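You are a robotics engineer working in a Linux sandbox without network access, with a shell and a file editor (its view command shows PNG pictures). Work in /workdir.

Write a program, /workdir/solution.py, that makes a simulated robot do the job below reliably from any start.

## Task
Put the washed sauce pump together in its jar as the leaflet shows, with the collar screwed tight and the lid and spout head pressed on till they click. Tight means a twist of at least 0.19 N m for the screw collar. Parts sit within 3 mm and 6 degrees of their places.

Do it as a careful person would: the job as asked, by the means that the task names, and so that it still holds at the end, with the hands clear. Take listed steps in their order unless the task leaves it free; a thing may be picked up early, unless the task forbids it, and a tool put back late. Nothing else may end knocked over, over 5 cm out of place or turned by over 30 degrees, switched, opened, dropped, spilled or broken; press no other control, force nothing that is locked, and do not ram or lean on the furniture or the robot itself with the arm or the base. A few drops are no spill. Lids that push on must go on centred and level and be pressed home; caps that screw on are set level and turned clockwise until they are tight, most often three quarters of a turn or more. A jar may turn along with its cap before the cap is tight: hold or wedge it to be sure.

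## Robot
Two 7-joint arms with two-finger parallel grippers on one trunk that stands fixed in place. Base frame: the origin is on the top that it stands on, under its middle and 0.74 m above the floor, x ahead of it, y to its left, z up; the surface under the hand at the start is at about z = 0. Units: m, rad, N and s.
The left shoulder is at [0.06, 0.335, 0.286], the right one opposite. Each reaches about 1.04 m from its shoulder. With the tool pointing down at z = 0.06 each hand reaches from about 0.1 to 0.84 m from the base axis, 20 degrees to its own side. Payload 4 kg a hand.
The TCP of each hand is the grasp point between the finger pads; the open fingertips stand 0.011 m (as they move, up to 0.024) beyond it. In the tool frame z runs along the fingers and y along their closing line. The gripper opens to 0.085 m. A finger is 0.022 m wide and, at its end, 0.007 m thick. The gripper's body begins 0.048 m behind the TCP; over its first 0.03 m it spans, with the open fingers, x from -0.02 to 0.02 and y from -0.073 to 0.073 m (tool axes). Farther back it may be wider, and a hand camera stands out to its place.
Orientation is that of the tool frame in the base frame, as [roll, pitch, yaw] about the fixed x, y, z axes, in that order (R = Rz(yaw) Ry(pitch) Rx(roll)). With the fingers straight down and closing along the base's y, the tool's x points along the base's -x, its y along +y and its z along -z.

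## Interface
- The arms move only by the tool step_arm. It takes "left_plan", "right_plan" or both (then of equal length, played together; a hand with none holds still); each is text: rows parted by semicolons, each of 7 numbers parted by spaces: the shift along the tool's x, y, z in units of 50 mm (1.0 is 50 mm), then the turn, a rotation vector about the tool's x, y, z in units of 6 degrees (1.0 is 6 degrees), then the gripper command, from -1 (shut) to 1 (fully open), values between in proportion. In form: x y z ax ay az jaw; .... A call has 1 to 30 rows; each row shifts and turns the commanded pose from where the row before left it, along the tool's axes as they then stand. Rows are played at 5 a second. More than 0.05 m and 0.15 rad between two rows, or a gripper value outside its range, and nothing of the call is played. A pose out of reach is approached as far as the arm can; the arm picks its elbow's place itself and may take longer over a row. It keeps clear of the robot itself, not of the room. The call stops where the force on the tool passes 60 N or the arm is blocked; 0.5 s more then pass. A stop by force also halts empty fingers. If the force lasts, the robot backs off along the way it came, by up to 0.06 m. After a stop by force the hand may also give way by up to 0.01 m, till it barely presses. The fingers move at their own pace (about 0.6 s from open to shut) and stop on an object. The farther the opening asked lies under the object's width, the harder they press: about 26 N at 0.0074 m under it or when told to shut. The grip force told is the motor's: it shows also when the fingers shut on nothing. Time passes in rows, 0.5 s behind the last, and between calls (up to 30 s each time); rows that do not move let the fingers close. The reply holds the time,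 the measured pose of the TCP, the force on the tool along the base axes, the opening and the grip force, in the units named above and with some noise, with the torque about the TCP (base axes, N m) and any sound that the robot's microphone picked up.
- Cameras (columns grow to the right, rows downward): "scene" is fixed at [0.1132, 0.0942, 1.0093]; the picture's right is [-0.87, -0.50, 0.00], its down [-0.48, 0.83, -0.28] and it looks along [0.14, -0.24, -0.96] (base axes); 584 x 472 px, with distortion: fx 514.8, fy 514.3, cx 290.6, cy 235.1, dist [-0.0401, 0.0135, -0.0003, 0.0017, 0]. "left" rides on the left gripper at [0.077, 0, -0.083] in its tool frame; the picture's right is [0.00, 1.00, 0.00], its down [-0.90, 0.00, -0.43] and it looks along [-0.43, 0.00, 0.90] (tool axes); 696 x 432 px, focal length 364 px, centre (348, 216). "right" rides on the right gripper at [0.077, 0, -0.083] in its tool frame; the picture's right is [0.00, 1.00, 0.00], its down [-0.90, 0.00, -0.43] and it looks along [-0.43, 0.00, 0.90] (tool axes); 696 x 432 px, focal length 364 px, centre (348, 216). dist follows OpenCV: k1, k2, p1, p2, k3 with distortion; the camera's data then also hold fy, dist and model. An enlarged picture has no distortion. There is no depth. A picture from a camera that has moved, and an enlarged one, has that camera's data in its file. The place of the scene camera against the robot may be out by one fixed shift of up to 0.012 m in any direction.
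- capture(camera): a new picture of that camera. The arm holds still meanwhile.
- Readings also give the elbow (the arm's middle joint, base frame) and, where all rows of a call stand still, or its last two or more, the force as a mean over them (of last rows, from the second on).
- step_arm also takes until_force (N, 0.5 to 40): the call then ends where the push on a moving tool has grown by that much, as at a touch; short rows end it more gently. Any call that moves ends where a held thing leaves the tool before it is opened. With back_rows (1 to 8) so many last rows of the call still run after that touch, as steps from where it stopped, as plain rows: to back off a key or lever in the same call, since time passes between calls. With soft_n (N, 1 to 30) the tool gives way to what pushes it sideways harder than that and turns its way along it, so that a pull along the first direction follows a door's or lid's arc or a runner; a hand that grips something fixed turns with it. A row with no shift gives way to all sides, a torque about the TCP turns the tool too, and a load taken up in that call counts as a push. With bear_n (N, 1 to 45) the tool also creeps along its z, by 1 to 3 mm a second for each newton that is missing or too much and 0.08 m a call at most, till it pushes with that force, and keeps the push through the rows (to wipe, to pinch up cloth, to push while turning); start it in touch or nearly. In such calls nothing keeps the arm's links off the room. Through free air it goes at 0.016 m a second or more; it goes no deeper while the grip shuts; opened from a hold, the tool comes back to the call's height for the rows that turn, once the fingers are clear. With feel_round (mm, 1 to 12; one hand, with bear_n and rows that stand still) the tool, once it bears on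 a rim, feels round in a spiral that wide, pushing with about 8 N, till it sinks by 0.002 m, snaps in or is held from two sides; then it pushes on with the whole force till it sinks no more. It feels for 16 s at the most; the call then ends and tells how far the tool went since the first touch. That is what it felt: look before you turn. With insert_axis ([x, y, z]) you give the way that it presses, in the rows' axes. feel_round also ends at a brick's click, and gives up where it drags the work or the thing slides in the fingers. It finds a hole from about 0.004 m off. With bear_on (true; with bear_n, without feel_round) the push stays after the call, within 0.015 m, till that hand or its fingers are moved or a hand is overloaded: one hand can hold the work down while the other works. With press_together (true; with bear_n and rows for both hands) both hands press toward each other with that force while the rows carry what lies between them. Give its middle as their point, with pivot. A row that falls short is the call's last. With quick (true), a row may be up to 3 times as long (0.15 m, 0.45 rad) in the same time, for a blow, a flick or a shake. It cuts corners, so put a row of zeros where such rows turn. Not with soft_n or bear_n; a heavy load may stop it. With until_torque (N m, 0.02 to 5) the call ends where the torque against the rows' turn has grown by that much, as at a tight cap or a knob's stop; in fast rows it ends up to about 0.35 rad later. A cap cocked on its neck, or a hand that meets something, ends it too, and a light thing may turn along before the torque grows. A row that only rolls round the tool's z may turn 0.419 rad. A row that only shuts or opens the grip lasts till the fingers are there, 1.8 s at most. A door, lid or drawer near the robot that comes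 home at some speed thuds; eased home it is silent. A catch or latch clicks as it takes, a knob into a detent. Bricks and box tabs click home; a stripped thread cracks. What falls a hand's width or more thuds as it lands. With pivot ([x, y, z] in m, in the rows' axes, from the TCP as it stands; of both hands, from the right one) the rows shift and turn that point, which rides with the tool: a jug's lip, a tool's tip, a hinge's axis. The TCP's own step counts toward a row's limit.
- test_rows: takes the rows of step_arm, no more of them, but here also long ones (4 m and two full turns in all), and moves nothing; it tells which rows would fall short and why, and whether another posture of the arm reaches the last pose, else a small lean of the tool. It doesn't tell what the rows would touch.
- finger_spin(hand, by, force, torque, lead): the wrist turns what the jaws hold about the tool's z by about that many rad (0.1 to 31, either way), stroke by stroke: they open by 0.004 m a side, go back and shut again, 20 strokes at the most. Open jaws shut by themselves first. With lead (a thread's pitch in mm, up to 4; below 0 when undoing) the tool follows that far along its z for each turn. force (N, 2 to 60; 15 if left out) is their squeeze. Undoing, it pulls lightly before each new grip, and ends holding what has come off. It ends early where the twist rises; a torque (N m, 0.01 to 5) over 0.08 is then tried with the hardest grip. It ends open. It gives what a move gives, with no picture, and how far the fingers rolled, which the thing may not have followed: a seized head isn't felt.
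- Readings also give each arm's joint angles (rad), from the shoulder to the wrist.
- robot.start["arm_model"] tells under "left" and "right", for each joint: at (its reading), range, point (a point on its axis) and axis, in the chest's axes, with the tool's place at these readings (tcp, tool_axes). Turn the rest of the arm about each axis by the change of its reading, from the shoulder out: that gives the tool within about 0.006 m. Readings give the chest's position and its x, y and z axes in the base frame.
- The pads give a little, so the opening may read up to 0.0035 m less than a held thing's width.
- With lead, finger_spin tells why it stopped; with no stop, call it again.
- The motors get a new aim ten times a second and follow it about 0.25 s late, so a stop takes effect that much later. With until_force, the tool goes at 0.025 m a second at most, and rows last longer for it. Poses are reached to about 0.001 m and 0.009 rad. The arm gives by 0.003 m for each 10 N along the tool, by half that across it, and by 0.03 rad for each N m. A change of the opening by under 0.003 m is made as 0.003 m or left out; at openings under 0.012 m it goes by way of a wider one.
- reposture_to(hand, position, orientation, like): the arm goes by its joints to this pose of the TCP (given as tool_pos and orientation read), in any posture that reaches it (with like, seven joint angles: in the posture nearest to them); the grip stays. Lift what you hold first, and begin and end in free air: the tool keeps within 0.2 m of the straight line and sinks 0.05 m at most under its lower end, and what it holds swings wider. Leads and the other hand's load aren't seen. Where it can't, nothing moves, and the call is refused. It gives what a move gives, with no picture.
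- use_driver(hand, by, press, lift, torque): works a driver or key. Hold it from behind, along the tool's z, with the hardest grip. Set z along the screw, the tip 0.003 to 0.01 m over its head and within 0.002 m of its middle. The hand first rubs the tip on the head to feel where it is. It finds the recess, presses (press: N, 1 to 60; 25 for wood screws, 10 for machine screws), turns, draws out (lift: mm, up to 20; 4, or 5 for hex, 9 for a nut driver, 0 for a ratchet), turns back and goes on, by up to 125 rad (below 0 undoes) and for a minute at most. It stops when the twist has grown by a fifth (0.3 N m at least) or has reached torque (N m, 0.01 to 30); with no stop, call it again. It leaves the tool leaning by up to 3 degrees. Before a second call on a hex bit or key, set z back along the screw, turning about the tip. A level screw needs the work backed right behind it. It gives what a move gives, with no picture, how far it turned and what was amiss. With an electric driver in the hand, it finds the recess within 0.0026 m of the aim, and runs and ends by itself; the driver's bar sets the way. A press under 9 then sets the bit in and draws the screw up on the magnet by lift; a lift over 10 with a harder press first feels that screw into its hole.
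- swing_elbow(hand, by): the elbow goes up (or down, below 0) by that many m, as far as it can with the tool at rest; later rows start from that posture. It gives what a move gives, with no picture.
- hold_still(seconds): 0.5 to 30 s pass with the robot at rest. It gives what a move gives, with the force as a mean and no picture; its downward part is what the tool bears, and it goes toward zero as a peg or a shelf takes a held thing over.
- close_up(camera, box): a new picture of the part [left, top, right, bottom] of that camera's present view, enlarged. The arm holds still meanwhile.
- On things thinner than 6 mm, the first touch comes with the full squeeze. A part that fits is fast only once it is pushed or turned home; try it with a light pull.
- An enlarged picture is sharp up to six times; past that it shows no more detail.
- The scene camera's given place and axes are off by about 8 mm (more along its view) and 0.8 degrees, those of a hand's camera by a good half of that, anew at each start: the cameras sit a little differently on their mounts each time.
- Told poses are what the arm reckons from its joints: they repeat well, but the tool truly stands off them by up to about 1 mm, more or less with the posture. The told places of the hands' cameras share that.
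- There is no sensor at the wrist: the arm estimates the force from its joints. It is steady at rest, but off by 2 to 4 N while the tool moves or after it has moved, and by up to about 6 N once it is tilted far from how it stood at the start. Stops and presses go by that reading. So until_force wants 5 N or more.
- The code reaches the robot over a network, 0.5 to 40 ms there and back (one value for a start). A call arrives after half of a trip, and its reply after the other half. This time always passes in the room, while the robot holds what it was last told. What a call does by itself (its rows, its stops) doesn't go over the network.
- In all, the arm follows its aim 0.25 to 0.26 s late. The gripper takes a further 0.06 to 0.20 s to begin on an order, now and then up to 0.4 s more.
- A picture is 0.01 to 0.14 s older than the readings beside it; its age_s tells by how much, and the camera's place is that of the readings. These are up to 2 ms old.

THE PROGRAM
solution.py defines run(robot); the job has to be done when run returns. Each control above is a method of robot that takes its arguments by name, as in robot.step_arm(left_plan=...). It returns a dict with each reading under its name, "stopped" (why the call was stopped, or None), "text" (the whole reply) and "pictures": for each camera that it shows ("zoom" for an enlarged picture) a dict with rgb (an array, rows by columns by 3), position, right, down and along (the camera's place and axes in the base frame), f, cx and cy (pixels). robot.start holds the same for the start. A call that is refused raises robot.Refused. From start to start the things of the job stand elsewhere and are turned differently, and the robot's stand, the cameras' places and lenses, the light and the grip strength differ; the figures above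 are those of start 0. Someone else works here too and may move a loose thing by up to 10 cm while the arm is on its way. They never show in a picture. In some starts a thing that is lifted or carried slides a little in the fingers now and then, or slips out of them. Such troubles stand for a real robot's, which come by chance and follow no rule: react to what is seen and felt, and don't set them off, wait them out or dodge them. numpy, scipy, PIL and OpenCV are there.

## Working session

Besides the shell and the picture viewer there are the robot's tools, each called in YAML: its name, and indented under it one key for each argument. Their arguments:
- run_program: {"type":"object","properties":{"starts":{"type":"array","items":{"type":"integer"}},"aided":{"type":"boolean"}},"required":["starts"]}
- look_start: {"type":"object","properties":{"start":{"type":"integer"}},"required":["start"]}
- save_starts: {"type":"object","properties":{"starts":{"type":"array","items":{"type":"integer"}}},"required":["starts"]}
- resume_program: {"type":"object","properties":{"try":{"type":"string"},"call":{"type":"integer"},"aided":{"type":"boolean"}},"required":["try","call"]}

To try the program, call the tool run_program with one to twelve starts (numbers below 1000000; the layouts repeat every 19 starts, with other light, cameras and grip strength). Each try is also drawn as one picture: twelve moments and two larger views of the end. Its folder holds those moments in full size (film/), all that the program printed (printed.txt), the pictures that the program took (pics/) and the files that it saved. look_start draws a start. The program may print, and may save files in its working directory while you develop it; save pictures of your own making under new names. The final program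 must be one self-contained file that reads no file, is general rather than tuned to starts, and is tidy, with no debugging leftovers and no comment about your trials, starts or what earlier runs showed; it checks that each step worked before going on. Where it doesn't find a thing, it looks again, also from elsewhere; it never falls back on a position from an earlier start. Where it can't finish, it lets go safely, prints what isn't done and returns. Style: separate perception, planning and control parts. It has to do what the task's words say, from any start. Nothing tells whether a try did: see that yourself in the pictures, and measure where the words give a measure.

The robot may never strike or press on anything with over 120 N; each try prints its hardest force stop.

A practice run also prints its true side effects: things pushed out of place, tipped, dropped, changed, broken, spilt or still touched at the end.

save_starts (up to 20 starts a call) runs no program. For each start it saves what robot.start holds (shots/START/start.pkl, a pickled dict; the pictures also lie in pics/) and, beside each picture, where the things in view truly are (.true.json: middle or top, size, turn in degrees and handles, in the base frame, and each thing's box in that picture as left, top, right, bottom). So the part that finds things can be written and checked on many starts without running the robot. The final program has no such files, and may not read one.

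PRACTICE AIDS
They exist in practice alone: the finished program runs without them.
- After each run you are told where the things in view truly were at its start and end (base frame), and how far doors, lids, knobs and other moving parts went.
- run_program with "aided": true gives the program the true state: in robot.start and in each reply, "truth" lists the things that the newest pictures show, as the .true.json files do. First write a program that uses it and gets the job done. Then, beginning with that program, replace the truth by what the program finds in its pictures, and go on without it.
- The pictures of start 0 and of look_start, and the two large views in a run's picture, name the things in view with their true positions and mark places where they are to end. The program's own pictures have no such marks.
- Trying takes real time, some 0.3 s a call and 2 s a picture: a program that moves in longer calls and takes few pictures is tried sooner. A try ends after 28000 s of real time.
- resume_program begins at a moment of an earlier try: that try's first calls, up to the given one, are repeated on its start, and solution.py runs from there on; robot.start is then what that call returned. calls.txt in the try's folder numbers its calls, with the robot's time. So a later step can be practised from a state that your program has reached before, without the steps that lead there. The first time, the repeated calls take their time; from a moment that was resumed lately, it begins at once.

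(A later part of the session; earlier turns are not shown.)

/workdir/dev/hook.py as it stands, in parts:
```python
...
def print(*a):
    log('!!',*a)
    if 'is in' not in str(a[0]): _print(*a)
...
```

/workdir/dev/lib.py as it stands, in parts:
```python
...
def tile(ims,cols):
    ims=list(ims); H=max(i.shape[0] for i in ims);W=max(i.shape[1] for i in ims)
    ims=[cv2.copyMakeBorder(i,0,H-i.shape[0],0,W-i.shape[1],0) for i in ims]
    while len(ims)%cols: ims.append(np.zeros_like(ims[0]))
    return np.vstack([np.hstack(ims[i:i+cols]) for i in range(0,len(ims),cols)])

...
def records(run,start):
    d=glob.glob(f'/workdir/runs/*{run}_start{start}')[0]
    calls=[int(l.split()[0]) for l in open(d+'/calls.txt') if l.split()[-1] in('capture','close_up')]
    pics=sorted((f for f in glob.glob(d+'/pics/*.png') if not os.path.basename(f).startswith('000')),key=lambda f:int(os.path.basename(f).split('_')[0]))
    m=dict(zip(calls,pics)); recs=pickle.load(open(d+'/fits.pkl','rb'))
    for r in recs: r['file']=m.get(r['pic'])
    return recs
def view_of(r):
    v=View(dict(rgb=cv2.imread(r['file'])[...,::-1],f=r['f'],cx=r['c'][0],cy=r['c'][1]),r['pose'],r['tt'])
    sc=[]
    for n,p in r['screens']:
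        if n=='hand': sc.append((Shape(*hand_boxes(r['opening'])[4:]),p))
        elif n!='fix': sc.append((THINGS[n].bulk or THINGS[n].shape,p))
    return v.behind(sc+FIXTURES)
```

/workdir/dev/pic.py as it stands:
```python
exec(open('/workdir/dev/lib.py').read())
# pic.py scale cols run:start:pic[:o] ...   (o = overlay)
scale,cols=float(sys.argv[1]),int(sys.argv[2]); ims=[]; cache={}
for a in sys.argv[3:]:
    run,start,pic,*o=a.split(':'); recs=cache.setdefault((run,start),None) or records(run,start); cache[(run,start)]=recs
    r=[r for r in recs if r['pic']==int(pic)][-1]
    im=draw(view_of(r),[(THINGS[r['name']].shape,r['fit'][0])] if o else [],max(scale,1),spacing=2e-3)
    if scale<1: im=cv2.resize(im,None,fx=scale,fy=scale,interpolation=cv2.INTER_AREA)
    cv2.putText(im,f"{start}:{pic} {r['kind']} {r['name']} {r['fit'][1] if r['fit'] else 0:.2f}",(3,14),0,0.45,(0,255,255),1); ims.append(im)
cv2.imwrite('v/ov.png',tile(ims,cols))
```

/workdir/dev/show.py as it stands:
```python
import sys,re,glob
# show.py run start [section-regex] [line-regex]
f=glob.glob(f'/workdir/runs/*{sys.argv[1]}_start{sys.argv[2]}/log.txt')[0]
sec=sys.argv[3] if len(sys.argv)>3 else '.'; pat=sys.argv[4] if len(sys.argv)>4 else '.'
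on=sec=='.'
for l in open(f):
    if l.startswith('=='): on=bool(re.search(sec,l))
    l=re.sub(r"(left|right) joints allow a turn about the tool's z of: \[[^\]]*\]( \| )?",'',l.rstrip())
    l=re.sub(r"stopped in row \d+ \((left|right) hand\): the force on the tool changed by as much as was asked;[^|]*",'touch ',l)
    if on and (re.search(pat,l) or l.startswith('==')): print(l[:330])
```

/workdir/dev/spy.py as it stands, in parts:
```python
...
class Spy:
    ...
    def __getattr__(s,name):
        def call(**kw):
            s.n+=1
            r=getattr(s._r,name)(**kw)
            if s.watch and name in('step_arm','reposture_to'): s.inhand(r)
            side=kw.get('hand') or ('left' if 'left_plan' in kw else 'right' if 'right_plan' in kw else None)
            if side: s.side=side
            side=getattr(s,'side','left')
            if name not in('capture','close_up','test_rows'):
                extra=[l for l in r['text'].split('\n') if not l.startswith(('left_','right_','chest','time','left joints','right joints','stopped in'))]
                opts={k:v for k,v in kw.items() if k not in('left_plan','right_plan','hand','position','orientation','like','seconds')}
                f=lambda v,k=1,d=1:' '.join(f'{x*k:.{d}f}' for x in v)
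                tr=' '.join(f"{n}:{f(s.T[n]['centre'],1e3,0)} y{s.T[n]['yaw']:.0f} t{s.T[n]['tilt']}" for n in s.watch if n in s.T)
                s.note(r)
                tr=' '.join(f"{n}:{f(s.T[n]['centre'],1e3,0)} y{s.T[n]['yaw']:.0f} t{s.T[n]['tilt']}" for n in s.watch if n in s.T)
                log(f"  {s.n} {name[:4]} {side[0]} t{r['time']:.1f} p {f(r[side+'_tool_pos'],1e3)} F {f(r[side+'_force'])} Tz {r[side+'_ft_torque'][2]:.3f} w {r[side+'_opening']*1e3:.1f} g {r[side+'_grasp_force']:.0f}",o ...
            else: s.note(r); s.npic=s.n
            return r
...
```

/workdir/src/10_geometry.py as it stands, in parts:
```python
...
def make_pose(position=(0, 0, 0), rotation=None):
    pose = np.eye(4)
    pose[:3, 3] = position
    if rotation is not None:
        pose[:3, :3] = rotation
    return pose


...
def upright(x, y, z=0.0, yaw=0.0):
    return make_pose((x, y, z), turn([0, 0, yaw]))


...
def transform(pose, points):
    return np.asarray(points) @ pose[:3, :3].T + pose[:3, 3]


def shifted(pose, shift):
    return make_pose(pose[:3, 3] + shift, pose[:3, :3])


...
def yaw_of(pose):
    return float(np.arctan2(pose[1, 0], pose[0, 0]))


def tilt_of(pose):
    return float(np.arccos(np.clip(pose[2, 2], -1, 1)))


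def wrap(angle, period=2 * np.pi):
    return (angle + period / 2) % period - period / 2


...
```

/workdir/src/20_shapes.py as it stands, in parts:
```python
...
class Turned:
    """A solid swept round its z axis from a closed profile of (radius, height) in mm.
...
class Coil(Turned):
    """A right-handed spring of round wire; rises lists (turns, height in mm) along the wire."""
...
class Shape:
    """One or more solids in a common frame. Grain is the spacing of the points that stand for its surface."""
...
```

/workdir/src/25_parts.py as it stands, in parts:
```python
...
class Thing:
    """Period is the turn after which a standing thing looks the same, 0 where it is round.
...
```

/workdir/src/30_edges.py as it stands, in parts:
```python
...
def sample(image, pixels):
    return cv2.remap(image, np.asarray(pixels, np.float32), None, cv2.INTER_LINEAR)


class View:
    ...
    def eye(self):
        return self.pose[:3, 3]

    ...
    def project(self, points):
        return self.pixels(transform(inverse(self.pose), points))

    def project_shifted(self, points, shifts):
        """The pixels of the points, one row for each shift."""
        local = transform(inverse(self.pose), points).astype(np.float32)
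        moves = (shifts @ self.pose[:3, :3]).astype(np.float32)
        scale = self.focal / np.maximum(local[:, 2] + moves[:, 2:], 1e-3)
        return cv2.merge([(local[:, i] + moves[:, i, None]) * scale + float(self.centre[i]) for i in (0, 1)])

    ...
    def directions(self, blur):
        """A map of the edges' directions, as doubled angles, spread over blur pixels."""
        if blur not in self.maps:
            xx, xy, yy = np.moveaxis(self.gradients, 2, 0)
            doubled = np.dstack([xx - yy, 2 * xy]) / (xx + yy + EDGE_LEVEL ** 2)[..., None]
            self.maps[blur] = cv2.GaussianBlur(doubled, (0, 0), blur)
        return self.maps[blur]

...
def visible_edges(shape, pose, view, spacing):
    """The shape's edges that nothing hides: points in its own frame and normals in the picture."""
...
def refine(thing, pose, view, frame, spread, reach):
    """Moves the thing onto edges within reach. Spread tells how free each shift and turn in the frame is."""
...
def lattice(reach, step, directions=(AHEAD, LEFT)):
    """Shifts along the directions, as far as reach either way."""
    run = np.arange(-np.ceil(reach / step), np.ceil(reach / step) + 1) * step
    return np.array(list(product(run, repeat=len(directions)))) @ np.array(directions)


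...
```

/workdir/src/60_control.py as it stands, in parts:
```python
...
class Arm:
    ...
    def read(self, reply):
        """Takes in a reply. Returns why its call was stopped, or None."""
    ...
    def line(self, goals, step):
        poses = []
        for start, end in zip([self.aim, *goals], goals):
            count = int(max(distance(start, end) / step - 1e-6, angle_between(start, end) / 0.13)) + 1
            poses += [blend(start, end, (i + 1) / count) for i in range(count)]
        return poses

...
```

View /workdir/runs/018_start32/film.png

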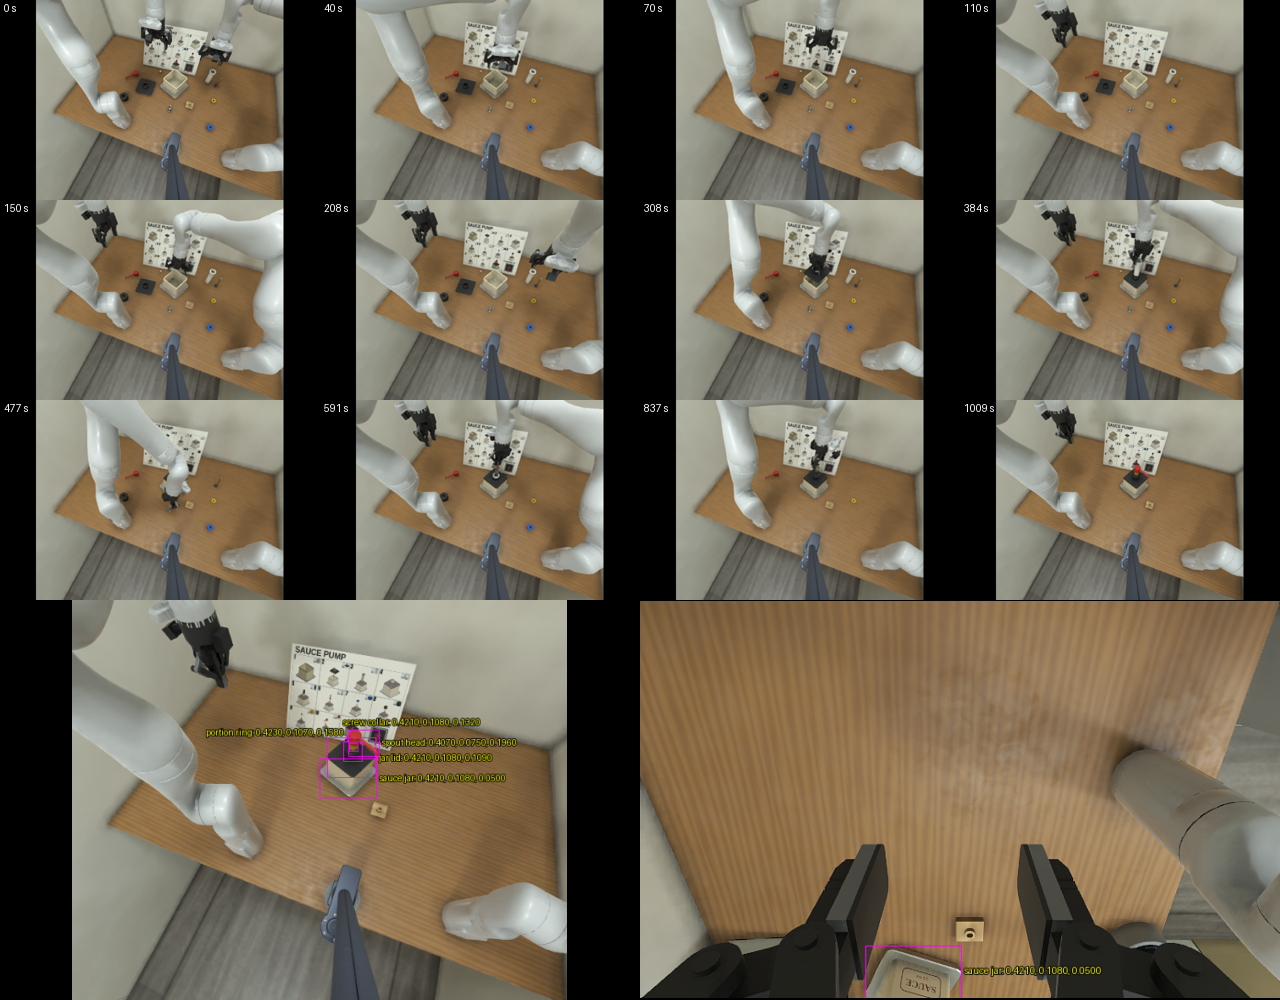

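```bash
cd /workdir && export OMP_NUM_THREADS=1; sed -i "s/'right joints','stopped in'/'right joints','stopped in','head pan'/" dev/spy.py; for s in 30 31; do python3 dev/show.py 018 $s 'ball|spring' 'fit_thr|EMPTY' | cut -c1-150 | head -7; done; python3 dev/show.py 018 31 'spring' | grep -v 'F rate' | cut -c1-150 | sed -n '14,45p'
```

```text
== ball real 351 cpu 74
   F fit_threaded ball pic 398 sup 0.55 d 0.3 0.4 10.1 err -220.6 237.9 30.1 tilt 0.8/0 cpu 0.1
EMPTY True
   F fit_threaded ball pic 433 sup 0.51 d -1.0 -1.2 2.4 err -0.9 0.3 2.4 tilt 0.2/45 cpu 0.1
== spring real 378 cpu 77
   F fit_threaded spring pic 469 sup 0.69 d 0.2 0.1 -1.0 err -0.8 1.6 -1.0 tilt 0.1/0 cpu 0.4
== ball real 224 cpu 61
   F fit_threaded ball pic 182 sup 0.56 d 0.3 -0.1 10.5 err 9.5 413.0 30.5 tilt 0.6/0 cpu 0.1
EMPTY True
   F fit_threaded ball pic 217 sup 0.50 d 0.1 -0.1 12.9 err 0.3 0.0 12.9 tilt 0.1/2 cpu 0.1
== spring real 249 cpu 63
   F fit_threaded spring pic 549 sup 0.51 d -1.1 -1.1 -0.2 err -85.8 -170.1 56.8 tilt 0.2/90 cpu 0.4
  230 hold l t480.7 p 318.5 140.9 67.4 F 0.6 1.1 1.3 Tz 0.060 w 44.1 g 0  spring:319 141 29 y-136 t0
   F fit_resting spring pic 231 sup 0.59 d -0.7 1.5 0.3 err -1.2 1.9 0.4 tilt 0.2/0 cpu 0.2
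  232 step l t481.6 p 317.8 142.5 67.6 F 0.4 1.1 0.3 Tz 0.090 w 44.1 g 0  spring:319 141 29 y-136 t0
  233 step l t483.6 p 317.8 142.6 67.6 F 0.3 1.2 0.5 Tz 0.110 w 24.0 g 34  spring:319 141 29 y-136 t0
  234 hold l t484.6 p 317.8 142.5 67.6 F 0.4 1.2 0.5 Tz 0.100 w 24.0 g 34  spring:319 141 29 y-136 t0
  235 step l t490.1 p 456.7 85.9 256.1 F -1.3 1.9 -0.2 Tz 0.040 w 24.0 g 34  spring:458 85 218 y-121 t0
  236 hold l t491.1 p 456.8 86.1 255.9 F -1.2 1.9 -0.2 Tz 0.050 w 24.0 g 34  spring:458 85 218 y-121 t0
   F fit_held spring pic 237 sup 0.52 d -3.3 2.0 1.0 err -4.5 3.7 0.6 tilt 11.1/0 cpu 0.2
   F fit_resting barrel pic 238 sup 0.83 d -0.2 -0.5 0.2 err 1.7 0.0 2.6 tilt 0.5/0 cpu 0.1
      ** slid spring [ 0.4  0.4 -0.4] tilt 0 11 Fz 0.3 z 0.2551
  239 step l t492.5 p 454.1 87.2 255.1 F -0.4 2.6 0.3 Tz -0.050 w 24.0 g 34  spring:462 82 218 y-121 t11
  240 hold l t493.5 p 454.4 87.2 255.4 F -0.1 2.4 0.3 Tz -0.060 w 24.0 g 34  spring:462 82 218 y-121 t11
   F fit_held spring pic 241 sup 0.54 d 0.2 -0.1 0.5 err -4.7 4.1 0.5 tilt 0.5/11 cpu 0.2
   F fit_resting barrel pic 242 sup 0.75 d -0.4 -0.1 0.1 err 1.5 0.5 2.5 tilt 0.6/0 cpu 0.1
  243 step l t495.2 p 454.1 87.8 219.5 F -0.8 1.7 0.4 Tz -0.020 w 24.0 g 34  spring:462 83 182 y-121 t11
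  244 step l t496.4 p 454.4 87.7 208.7 F -0.7 1.2 0.5 Tz -0.020 w 24.0 g 34 {'until_force': 8} spring:462 83 171 y-121 t11
  245 hold l t497.4 p 454.5 87.6 208.8 F -0.7 1.2 0.5 Tz -0.020 w 24.0 g 34  spring:462 83 172 y-121 t11
  246 step l t498.1 p 454.5 87.5 208.9 F -0.4 1.0 0.5 Tz 0.070 w 24.0 g 33  spring:462 83 172 y-121 t11
  247 hold l t499.1 p 454.5 87.6 208.8 F -0.4 1.0 0.5 Tz 0.100 w 24.0 g 34  spring:462 83 172 y-121 t11
  248 step l t499.8 p 454.3 87.8 208.1 F -0.1 1.2 -0.4 Tz 0.090 w 24.0 g 34  spring:462 83 171 y-121 t11
  249 step l t501.4 p 454.6 87.8 202.4 F -0.1 1.0 0.7 Tz 0.020 w 24.0 g 34 {'until_force': 8} spring:463 82 165 y-121 t12 STOP touch
  250 step l t502.7 p 455.5 88.0 254.3 F -0.2 0.8 -1.8 Tz -0.070 w 24.0 g 34  spring:463 83 217 y-121 t11
  251 hold l t503.7 p 455.5 88.0 253.8 F -0.2 0.7 -1.8 Tz -0.090 w 24.0 g 34  spring:463 83 217 y-121 t11
   F fit_held spring pic 252 sup 0.55 d 0.1 -0.1 0.2 err -4.5 3.6 0.1 tilt 0.4/11 cpu 0.2
   F fit_resting barrel pic 253 sup 0.76 d -0.2 -0.2 0.0 err 1.7 0.4 2.4 tilt 0.6/0 cpu 0.1
  254 step l t505.5 p 455.3 87.8 219.4 F -0.1 1.4 0.8 Tz 0.010 w 24.0 g 34  spring:463 83 182 y-121 t11
  255 step l t506.6 p 455.2 87.7 208.7 F -0.4 0.5 0.0 Tz -0.010 w 24.0 g 33 {'until_force': 8} spring:463 83 171 y-121 t11
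  256 hold l t507.6 p 455.1 87.7 208.6 F -0.4 0.5 -0.1 Tz -0.020 w 24.0 g 33  spring:463 83 171 y-121 t11
  257 step l t508.3 p 454.9 87.9 208.4 F 0.0 0.6 -0.3 Tz -0.040 w 24.0 g 33  spring:463 83 171 y-121 t11
  258 hold l t509.3 p 455.1 87.7 208.5 F 0.0 0.5 -0.4 Tz -0.050 w 24.0 g 34  spring:463 83 171 y-121 t11
  259 step l t510.1 p 455.0 87.7 208.5 F 0.0 0.5 -0.3 Tz -0.040 w 24.0 g 34  spring:463 83 171 y-121 t11
  260 step l t511.5 p 454.6 87.6 202.2 F -0.1 1.6 1.2 Tz -0.050 w 24.0 g 34 {'until_force': 8} spring:462 83 165 y-121 t11 STOP touch
```

```bash
cd /workdir && export OMP_NUM_THREADS=1; python3 dev/pic.py 0.66 3 018:31:182 018:31:217:o 018:31:549:o 018:31:231:o 018:31:237:o 018:31:237 018:32:235:o 018:32:250:o 018:32:250
```

```text
(no output)
```

View /workdir/v/ov.png

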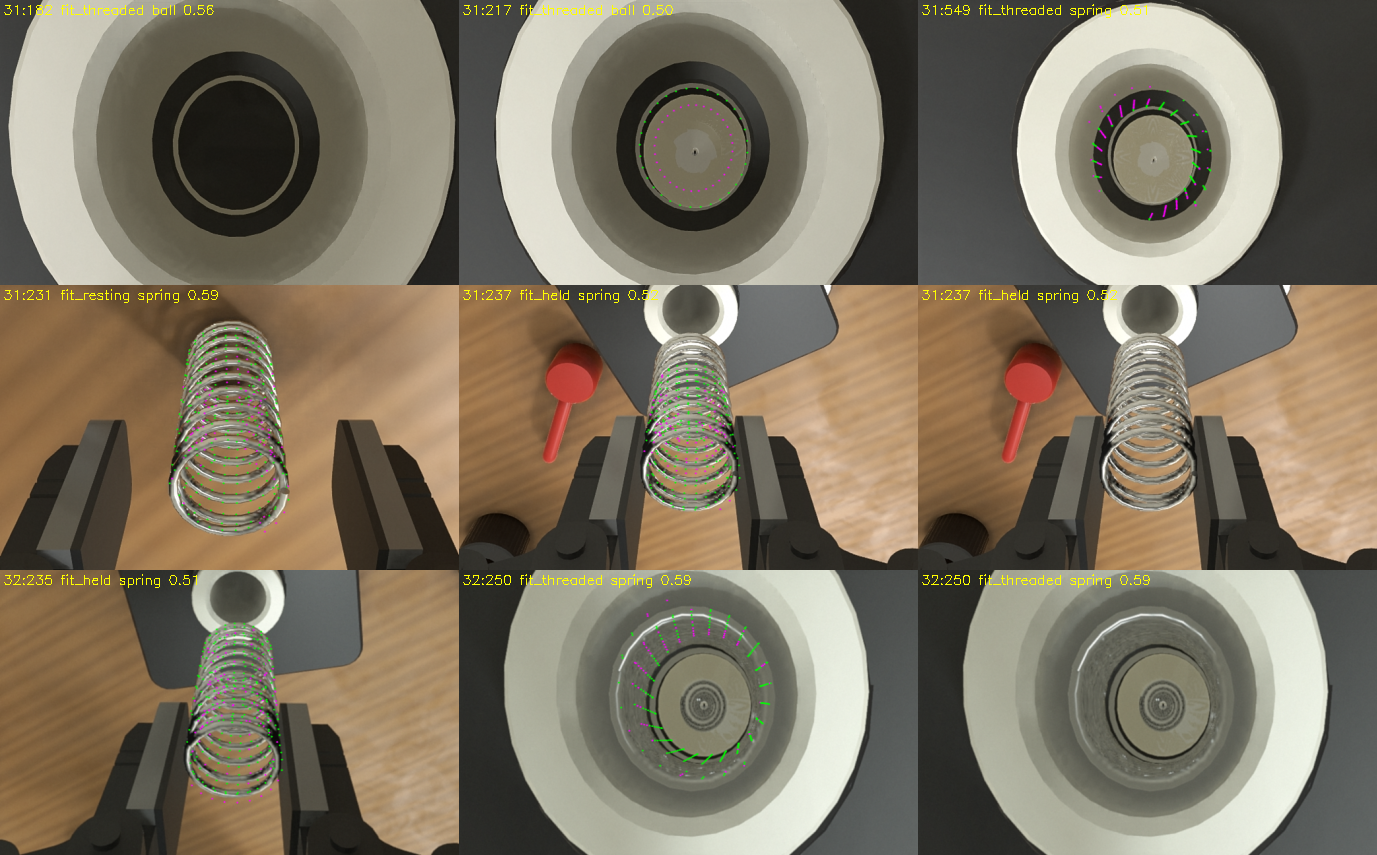

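```bash
cd /workdir && export OMP_NUM_THREADS=1; python3 - <<'E'
exec(open('/workdir/dev/lib.py').read())
for s in (30,31,32):
    for r in records('018',s):
        if r['name']=='spring' and r['fit'] and r['truth']['tilt']<3 and r['kind']!='fit_threaded':
            print(s,r['pic'],r['kind'],f"{r['fit'][1]:.2f}",'dyaw',round(np.degrees(wrap(yaw_of(r['fit'][0])-np.radians(r['truth']['yaw'])))),'tilt',round(np.degrees(tilt_of(r['fit'][0])),1),r['truth'].get('size'))
E
python3 dev/show.py 018 31 'plunger' 'F f|STOP' | cut -c1-150
```

```text
30 437 fit_resting 0.76 dyaw -173 tilt 0.0 [0.024, 0.024, 0.058]
30 444 fit_resting 0.69 dyaw 43 tilt 0.1 [0.024, 0.024, 0.058]
30 447 fit_resting 0.57 dyaw 43 tilt 0.1 [0.024, 0.024, 0.058]
30 454 fit_held 0.55 dyaw 43 tilt 1.2 [0.024, 0.024, 0.058]
31 222 fit_resting 0.75 dyaw 61 tilt 0.1 [0.024, 0.024, 0.058]
31 228 fit_resting 0.66 dyaw -9 tilt 0.1 [0.024, 0.024, 0.058]
31 231 fit_resting 0.59 dyaw 127 tilt 0.2 [0.024, 0.024, 0.058]
31 237 fit_held 0.52 dyaw 128 tilt 11.1 [0.024, 0.024, 0.058]
31 283 fit_resting 0.74 dyaw 108 tilt 11.5 [0.024, 0.024, 0.058]
31 289 fit_resting 0.62 dyaw 111 tilt 11.4 [0.024, 0.024, 0.058]
31 292 fit_resting 0.51 dyaw 117 tilt 11.4 [0.024, 0.024, 0.058]
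31 340 fit_resting 0.71 dyaw 120 tilt 13.0 [0.024, 0.024, 0.058]
31 346 fit_resting 0.61 dyaw 137 tilt 13.0 [0.024, 0.024, 0.058]
31 349 fit_resting 0.52 dyaw 142 tilt 13.0 [0.024, 0.024, 0.058]
31 401 fit_resting 0.69 dyaw 99 tilt 6.5 [0.024, 0.024, 0.058]
31 407 fit_resting 0.65 dyaw 129 tilt 6.5 [0.024, 0.024, 0.058]
31 410 fit_resting 0.55 dyaw 105 tilt 6.5 [0.024, 0.024, 0.058]
31 458 fit_resting 0.73 dyaw 124 tilt 7.1 [0.024, 0.024, 0.058]
31 464 fit_resting 0.65 dyaw 111 tilt 7.2 [0.024, 0.024, 0.058]
31 467 fit_resting 0.54 dyaw 115 tilt 7.2 [0.024, 0.024, 0.058]
31 519 fit_resting 0.65 dyaw 102 tilt 18.2 [0.024, 0.024, 0.058]
31 525 fit_resting 0.71 dyaw 151 tilt 18.3 [0.024, 0.024, 0.058]
31 528 fit_resting 0.61 dyaw 151 tilt 18.3 [0.024, 0.024, 0.058]
32 220 fit_resting 0.71 dyaw 154 tilt 0.0 [0.024, 0.024, 0.058]
32 226 fit_resting 0.71 dyaw 179 tilt 0.0 [0.024, 0.024, 0.058]
32 229 fit_resting 0.57 dyaw -134 tilt 0.1 [0.024, 0.024, 0.058]
32 235 fit_held 0.51 dyaw -134 tilt 0.2 [0.024, 0.024, 0.058]
== plunger real 499 cpu 93
   F fit_resting plunger pic 554 sup 0.88 d -0.0 0.1 0.0 err 0.2 -0.6 -0.0 tilt 0.1/0 cpu 0.1
   F fit_resting plunger pic 560 sup 0.82 d -0.1 0.7 0.1 err 0.0 0.1 0.1 tilt 0.0/0 cpu 0.1
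   F fit_resting plunger pic 563 sup 0.80 d 0.1 -0.1 0.1 err 0.1 -0.0 0.2 tilt 0.0/0 cpu 0.1
   F fit_held plunger pic 570 sup 0.70 d 0.1 0.2 0.3 err 0.3 -0.5 0.3 tilt 0.2/0 cpu 0.2
   F fit_resting barrel pic 571 sup 0.89 d -1.4 -0.1 0.3 err 1.6 0.3 2.7 tilt 0.6/0 cpu 0.1
   F fit_threaded plunger pic 585 sup 0.31 d 0.5 1.1 2.3 err 0.7 1.1 60.3 tilt 0.5/0 cpu 0.1
```

```bash
cd /workdir && export OMP_NUM_THREADS=1; python3 - <<'E'
exec(open('/workdir/dev/lib.py').read())
ims=[]
for s,p in ((31,231),(30,447),(32,229),(31,228)):
    r=[r for r in records('018',s) if r['pic']==p][0]; v=view_of(r); P=upright(*r['fit'][0][:2,3],0,np.radians(r['truth']['yaw']))
    im=cv2.resize(v.rgb[...,::-1].astype(np.uint8),None,fx=2,fy=2,interpolation=cv2.INTER_CUBIC)
    for z in (0,0.058):
        q=(v.project(transform(P,[(0,0,z),(0.016,0,z)]))+.5)*2
        cv2.line(im,tuple(map(int,q[0])),tuple(map(int,q[1])),(0,0,255),1)
    ims.append(im[40:840,470:930])
cv2.imwrite('v/m.png',tile(ims,4))
E
```

```text
(no output)
```

View /workdir/v/m.png

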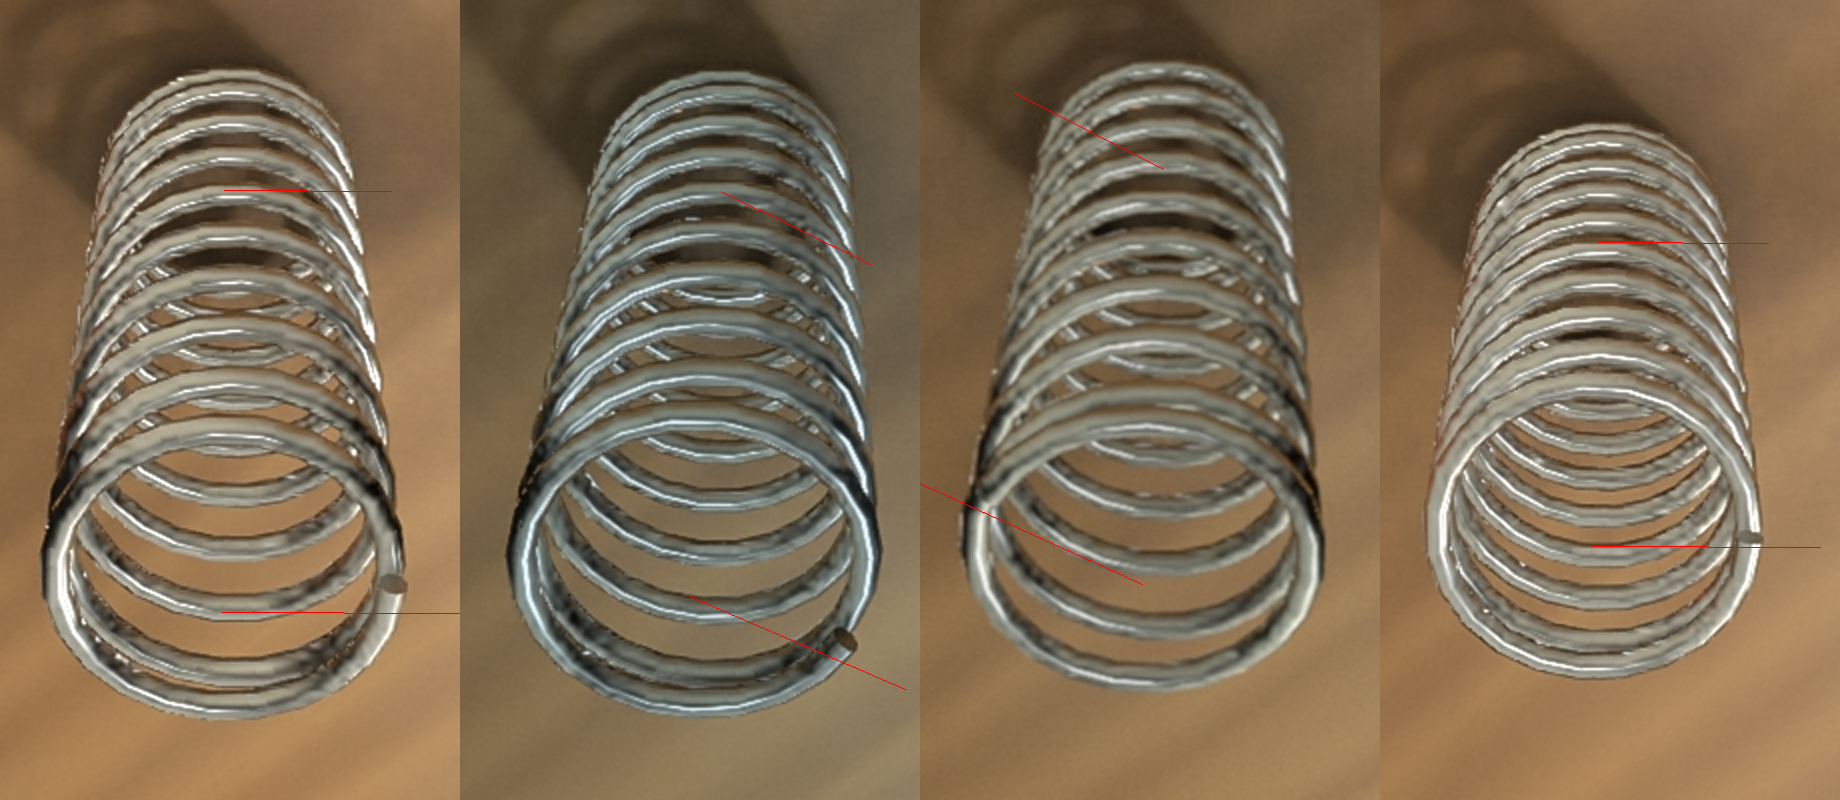

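```bash
cd /workdir && export OMP_NUM_THREADS=1; cat > dev/t18.py <<'E'
exec(open('/workdir/dev/lib.py').read())
from scipy.optimize import minimize
data=[]
for s,p in ((31,231),(30,447),(32,229),(31,228),(30,444),(32,226),(30,454),(32,235)):
    r=[r for r in records('018',s) if r['pic']==p][0]; v=view_of(r); P=r['fit'][0]
    P=upright(*P[:2,3],P[2,3] if r['kind']=='fit_held' else 0,np.radians(r['truth']['yaw'])); data.append([v,P])
r=data[0]; v,P=r
zs=np.arange(0,0.06,0.0001); q=(v.project(transform(P,np.column_stack([0*zs,0*zs+0.011,zs])))+.5)*2
print([round(float(np.interp(y+40,q[:,1],zs))*1e3,1) for y in (78,100,125,160,198,235,283,330,385,428)])
def score(R,w,rises,move=False):
    th=Thing(Shape(Coil(R,w,rises)),'grey',2*np.pi); t=0
    for d in data:
        v,P=d; pts,n=visible_edges(th.shape,P,v,0.8e-3); dbl=np.stack([n[:,0]**2-n[:,1]**2,2*n[:,0]*n[:,1]],1)
        sh=lattice(0.0012,0.0002,np.eye(3)[:2]); 
        f=sample(v.directions(1.0),v.project_shifted(transform(P,pts),sh)).reshape(len(sh),-1)@dbl.ravel()/len(pts)
        t+=f.max()
        if move: d[1]=shifted(P,sh[f.argmax()])
    return t/len(data)
print(score(11,1,[(0,1),(1,3),(9,55),(10,57)]))
for d,p0 in product((0.5,0.75,1,1.25),(1,1.8,2.5,3.3)):
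    print(d,p0,round(score(11.1,.9,[(0,.9),(d,.9+p0*d),(10-d,57.1-p0*d),(10,57.1)]),3),end=' | ')
E
python3 dev/t18.py
```

```text
[0.0, 3.0, 8.2, 14.9, 21.7, 27.8, 34.9, 41.4, 48.1, 53.0]
0.5271925448597151
0.5 1 0.481 | 0.5 1.8 0.479 | 0.5 2.5 0.474 | 0.5 3.3 0.474 | 0.75 1 0.519 | 0.75 1.8 0.513 | 0.75 2.5 0.493 | 0.75 3.3 0.479 | 1 1 0.486 | 1 1.8 0.515 | 1 2.5 0.523 | 1 3.3 0.497 | 1.25 1 0.472 | 1.25 1.8 0.484 | 1.25 2.5 0.511 | 1.25 3.3 0.519 | 
```

```bash
cd /workdir && export OMP_NUM_THREADS=1; cat > dev/t19.py <<'E'
exec(open('/workdir/dev/lib.py').read())
R=[r for s in (30,31,32) for r in records('018',s)]
B=[(r,view_of(r)) for r in R if r['name']=='barrel' and r['fit'] and r['fit'][1]>.6 and r['truth']['tilt']==0]
B=[b for b in B if b[0]['kind']!='fit_held'][:22]
for fl,bo,ch in ((20.8,12.7,2),(21,12.7,2),(21,13,2),(21,12.85,2),(21,12.9,2.1),(21.1,12.9,2)):
    th=Thing(Shape(Turned([(0,0),(13,0),(16,3),(16,114),(fl,114),(fl,121.6),(fl-.4,122),(bo+ch,122),(bo,122-ch),(bo,10),(0,10)],blank=(9,))),'grey')
    out=[]
    for r,v in B:
        P=r['fit'][0]; P=upright(*P[:3,3]); f=refine(th,P,v,make_pose(transform(P,(0,0,.122))),(.005,.005,.01,.002,.002,.01),1.5e-3)
        out.append(((f.pose[2,3]+.061-r['truth']['centre'][2])*1e3,f.support))
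    out=np.array(out); print(fl,bo,ch,np.round(out[:,0],1),out[:,1].mean().round(3))
def shade(v,P,rad,z):
    a=np.linspace(0,2*np.pi,48); pts=transform(P,np.column_stack([rad*np.cos(a),rad*np.sin(a),0*a+z])); return float(np.median(sample(v.rgb,v.project(pts)[None])[...,1]))
for r in R:
    if r['kind']=='fit_threaded' and r['name'] in('ball','spring'):
        v=view_of(r); P=upright(*dict(r['screens'])['jar'][:2,3]); print(r['pic'],r['name'],[shade(v,P,*x) for x in((.0127,.115),(.004,.02),(.0113,.04))])
E
python3 dev/t19.py
```

```text
20.8 12.7 2 [3.8 2.  1.3 2.5 2.3 2.6 2.3 1.2 2.2 4.6 4.9 2.9 1.9 3.  2.7 3.6 3.8 3.3 1.5 0.8 2.3 2.7] 0.863
21 12.7 2 [2.3 1.3 0.9 2.1 1.6 1.6 1.5 0.7 1.7 3.3 3.8 2.3 1.5 2.4 2.1 3.1 3.  2.  0.7 0.3 1.8 2.1] 0.864
21 13 2 [ 0.7  0.8  0.7  1.4  0.9  0.7  0.9  0.4  1.1  2.2  1.4  1.   0.8  1.2  1.   0.9  1.   0.1  0.1 -0.   0.3  0.3] 0.858
21 12.85 2 [1.5 1.1 0.9 1.6 1.1 1.1 1.2 0.6 1.3 2.4 2.3 1.5 1.  1.6 1.4 1.7 1.6 1.  0.5 0.2 0.8 1. ] 0.86
21 12.9 2.1 [0.9 0.9 0.8 1.4 1.  0.8 1.  0.5 1.1 2.2 1.6 1.2 0.8 1.3 1.1 1.1 1.3 0.4 0.2 0.1 0.4 0.5] 0.857
21.1 12.9 2 [ 0.6  0.7  0.6  1.3  0.7  0.5  0.8  0.4  0.9  1.5  1.2  1.   0.6  1.   0.8  7.1  0.9  0.1 -0.  -0.1  0.3  0.4] 0.851
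398 ball [112.90625, 72.59375, 59.70361328125]
433 ball [107.83984375, 127.13232421875, 33.19140625]
469 spring [93.7236328125, 109.45263671875, 85.888671875]
182 ball [95.08935546875, 25.01416015625, 27.03515625]
217 ball [95.30078125, 111.5791015625, 27.75]
549 spring [124.98779296875, 140.033203125, 35.45703125]
181 ball [117.40625, 32.8984375, 37.06982421875]
216 ball [93.91796875, 113.5703125, 28.8828125]
250 spring [103.84619140625, 89.60546875, 97.98779296875]
```

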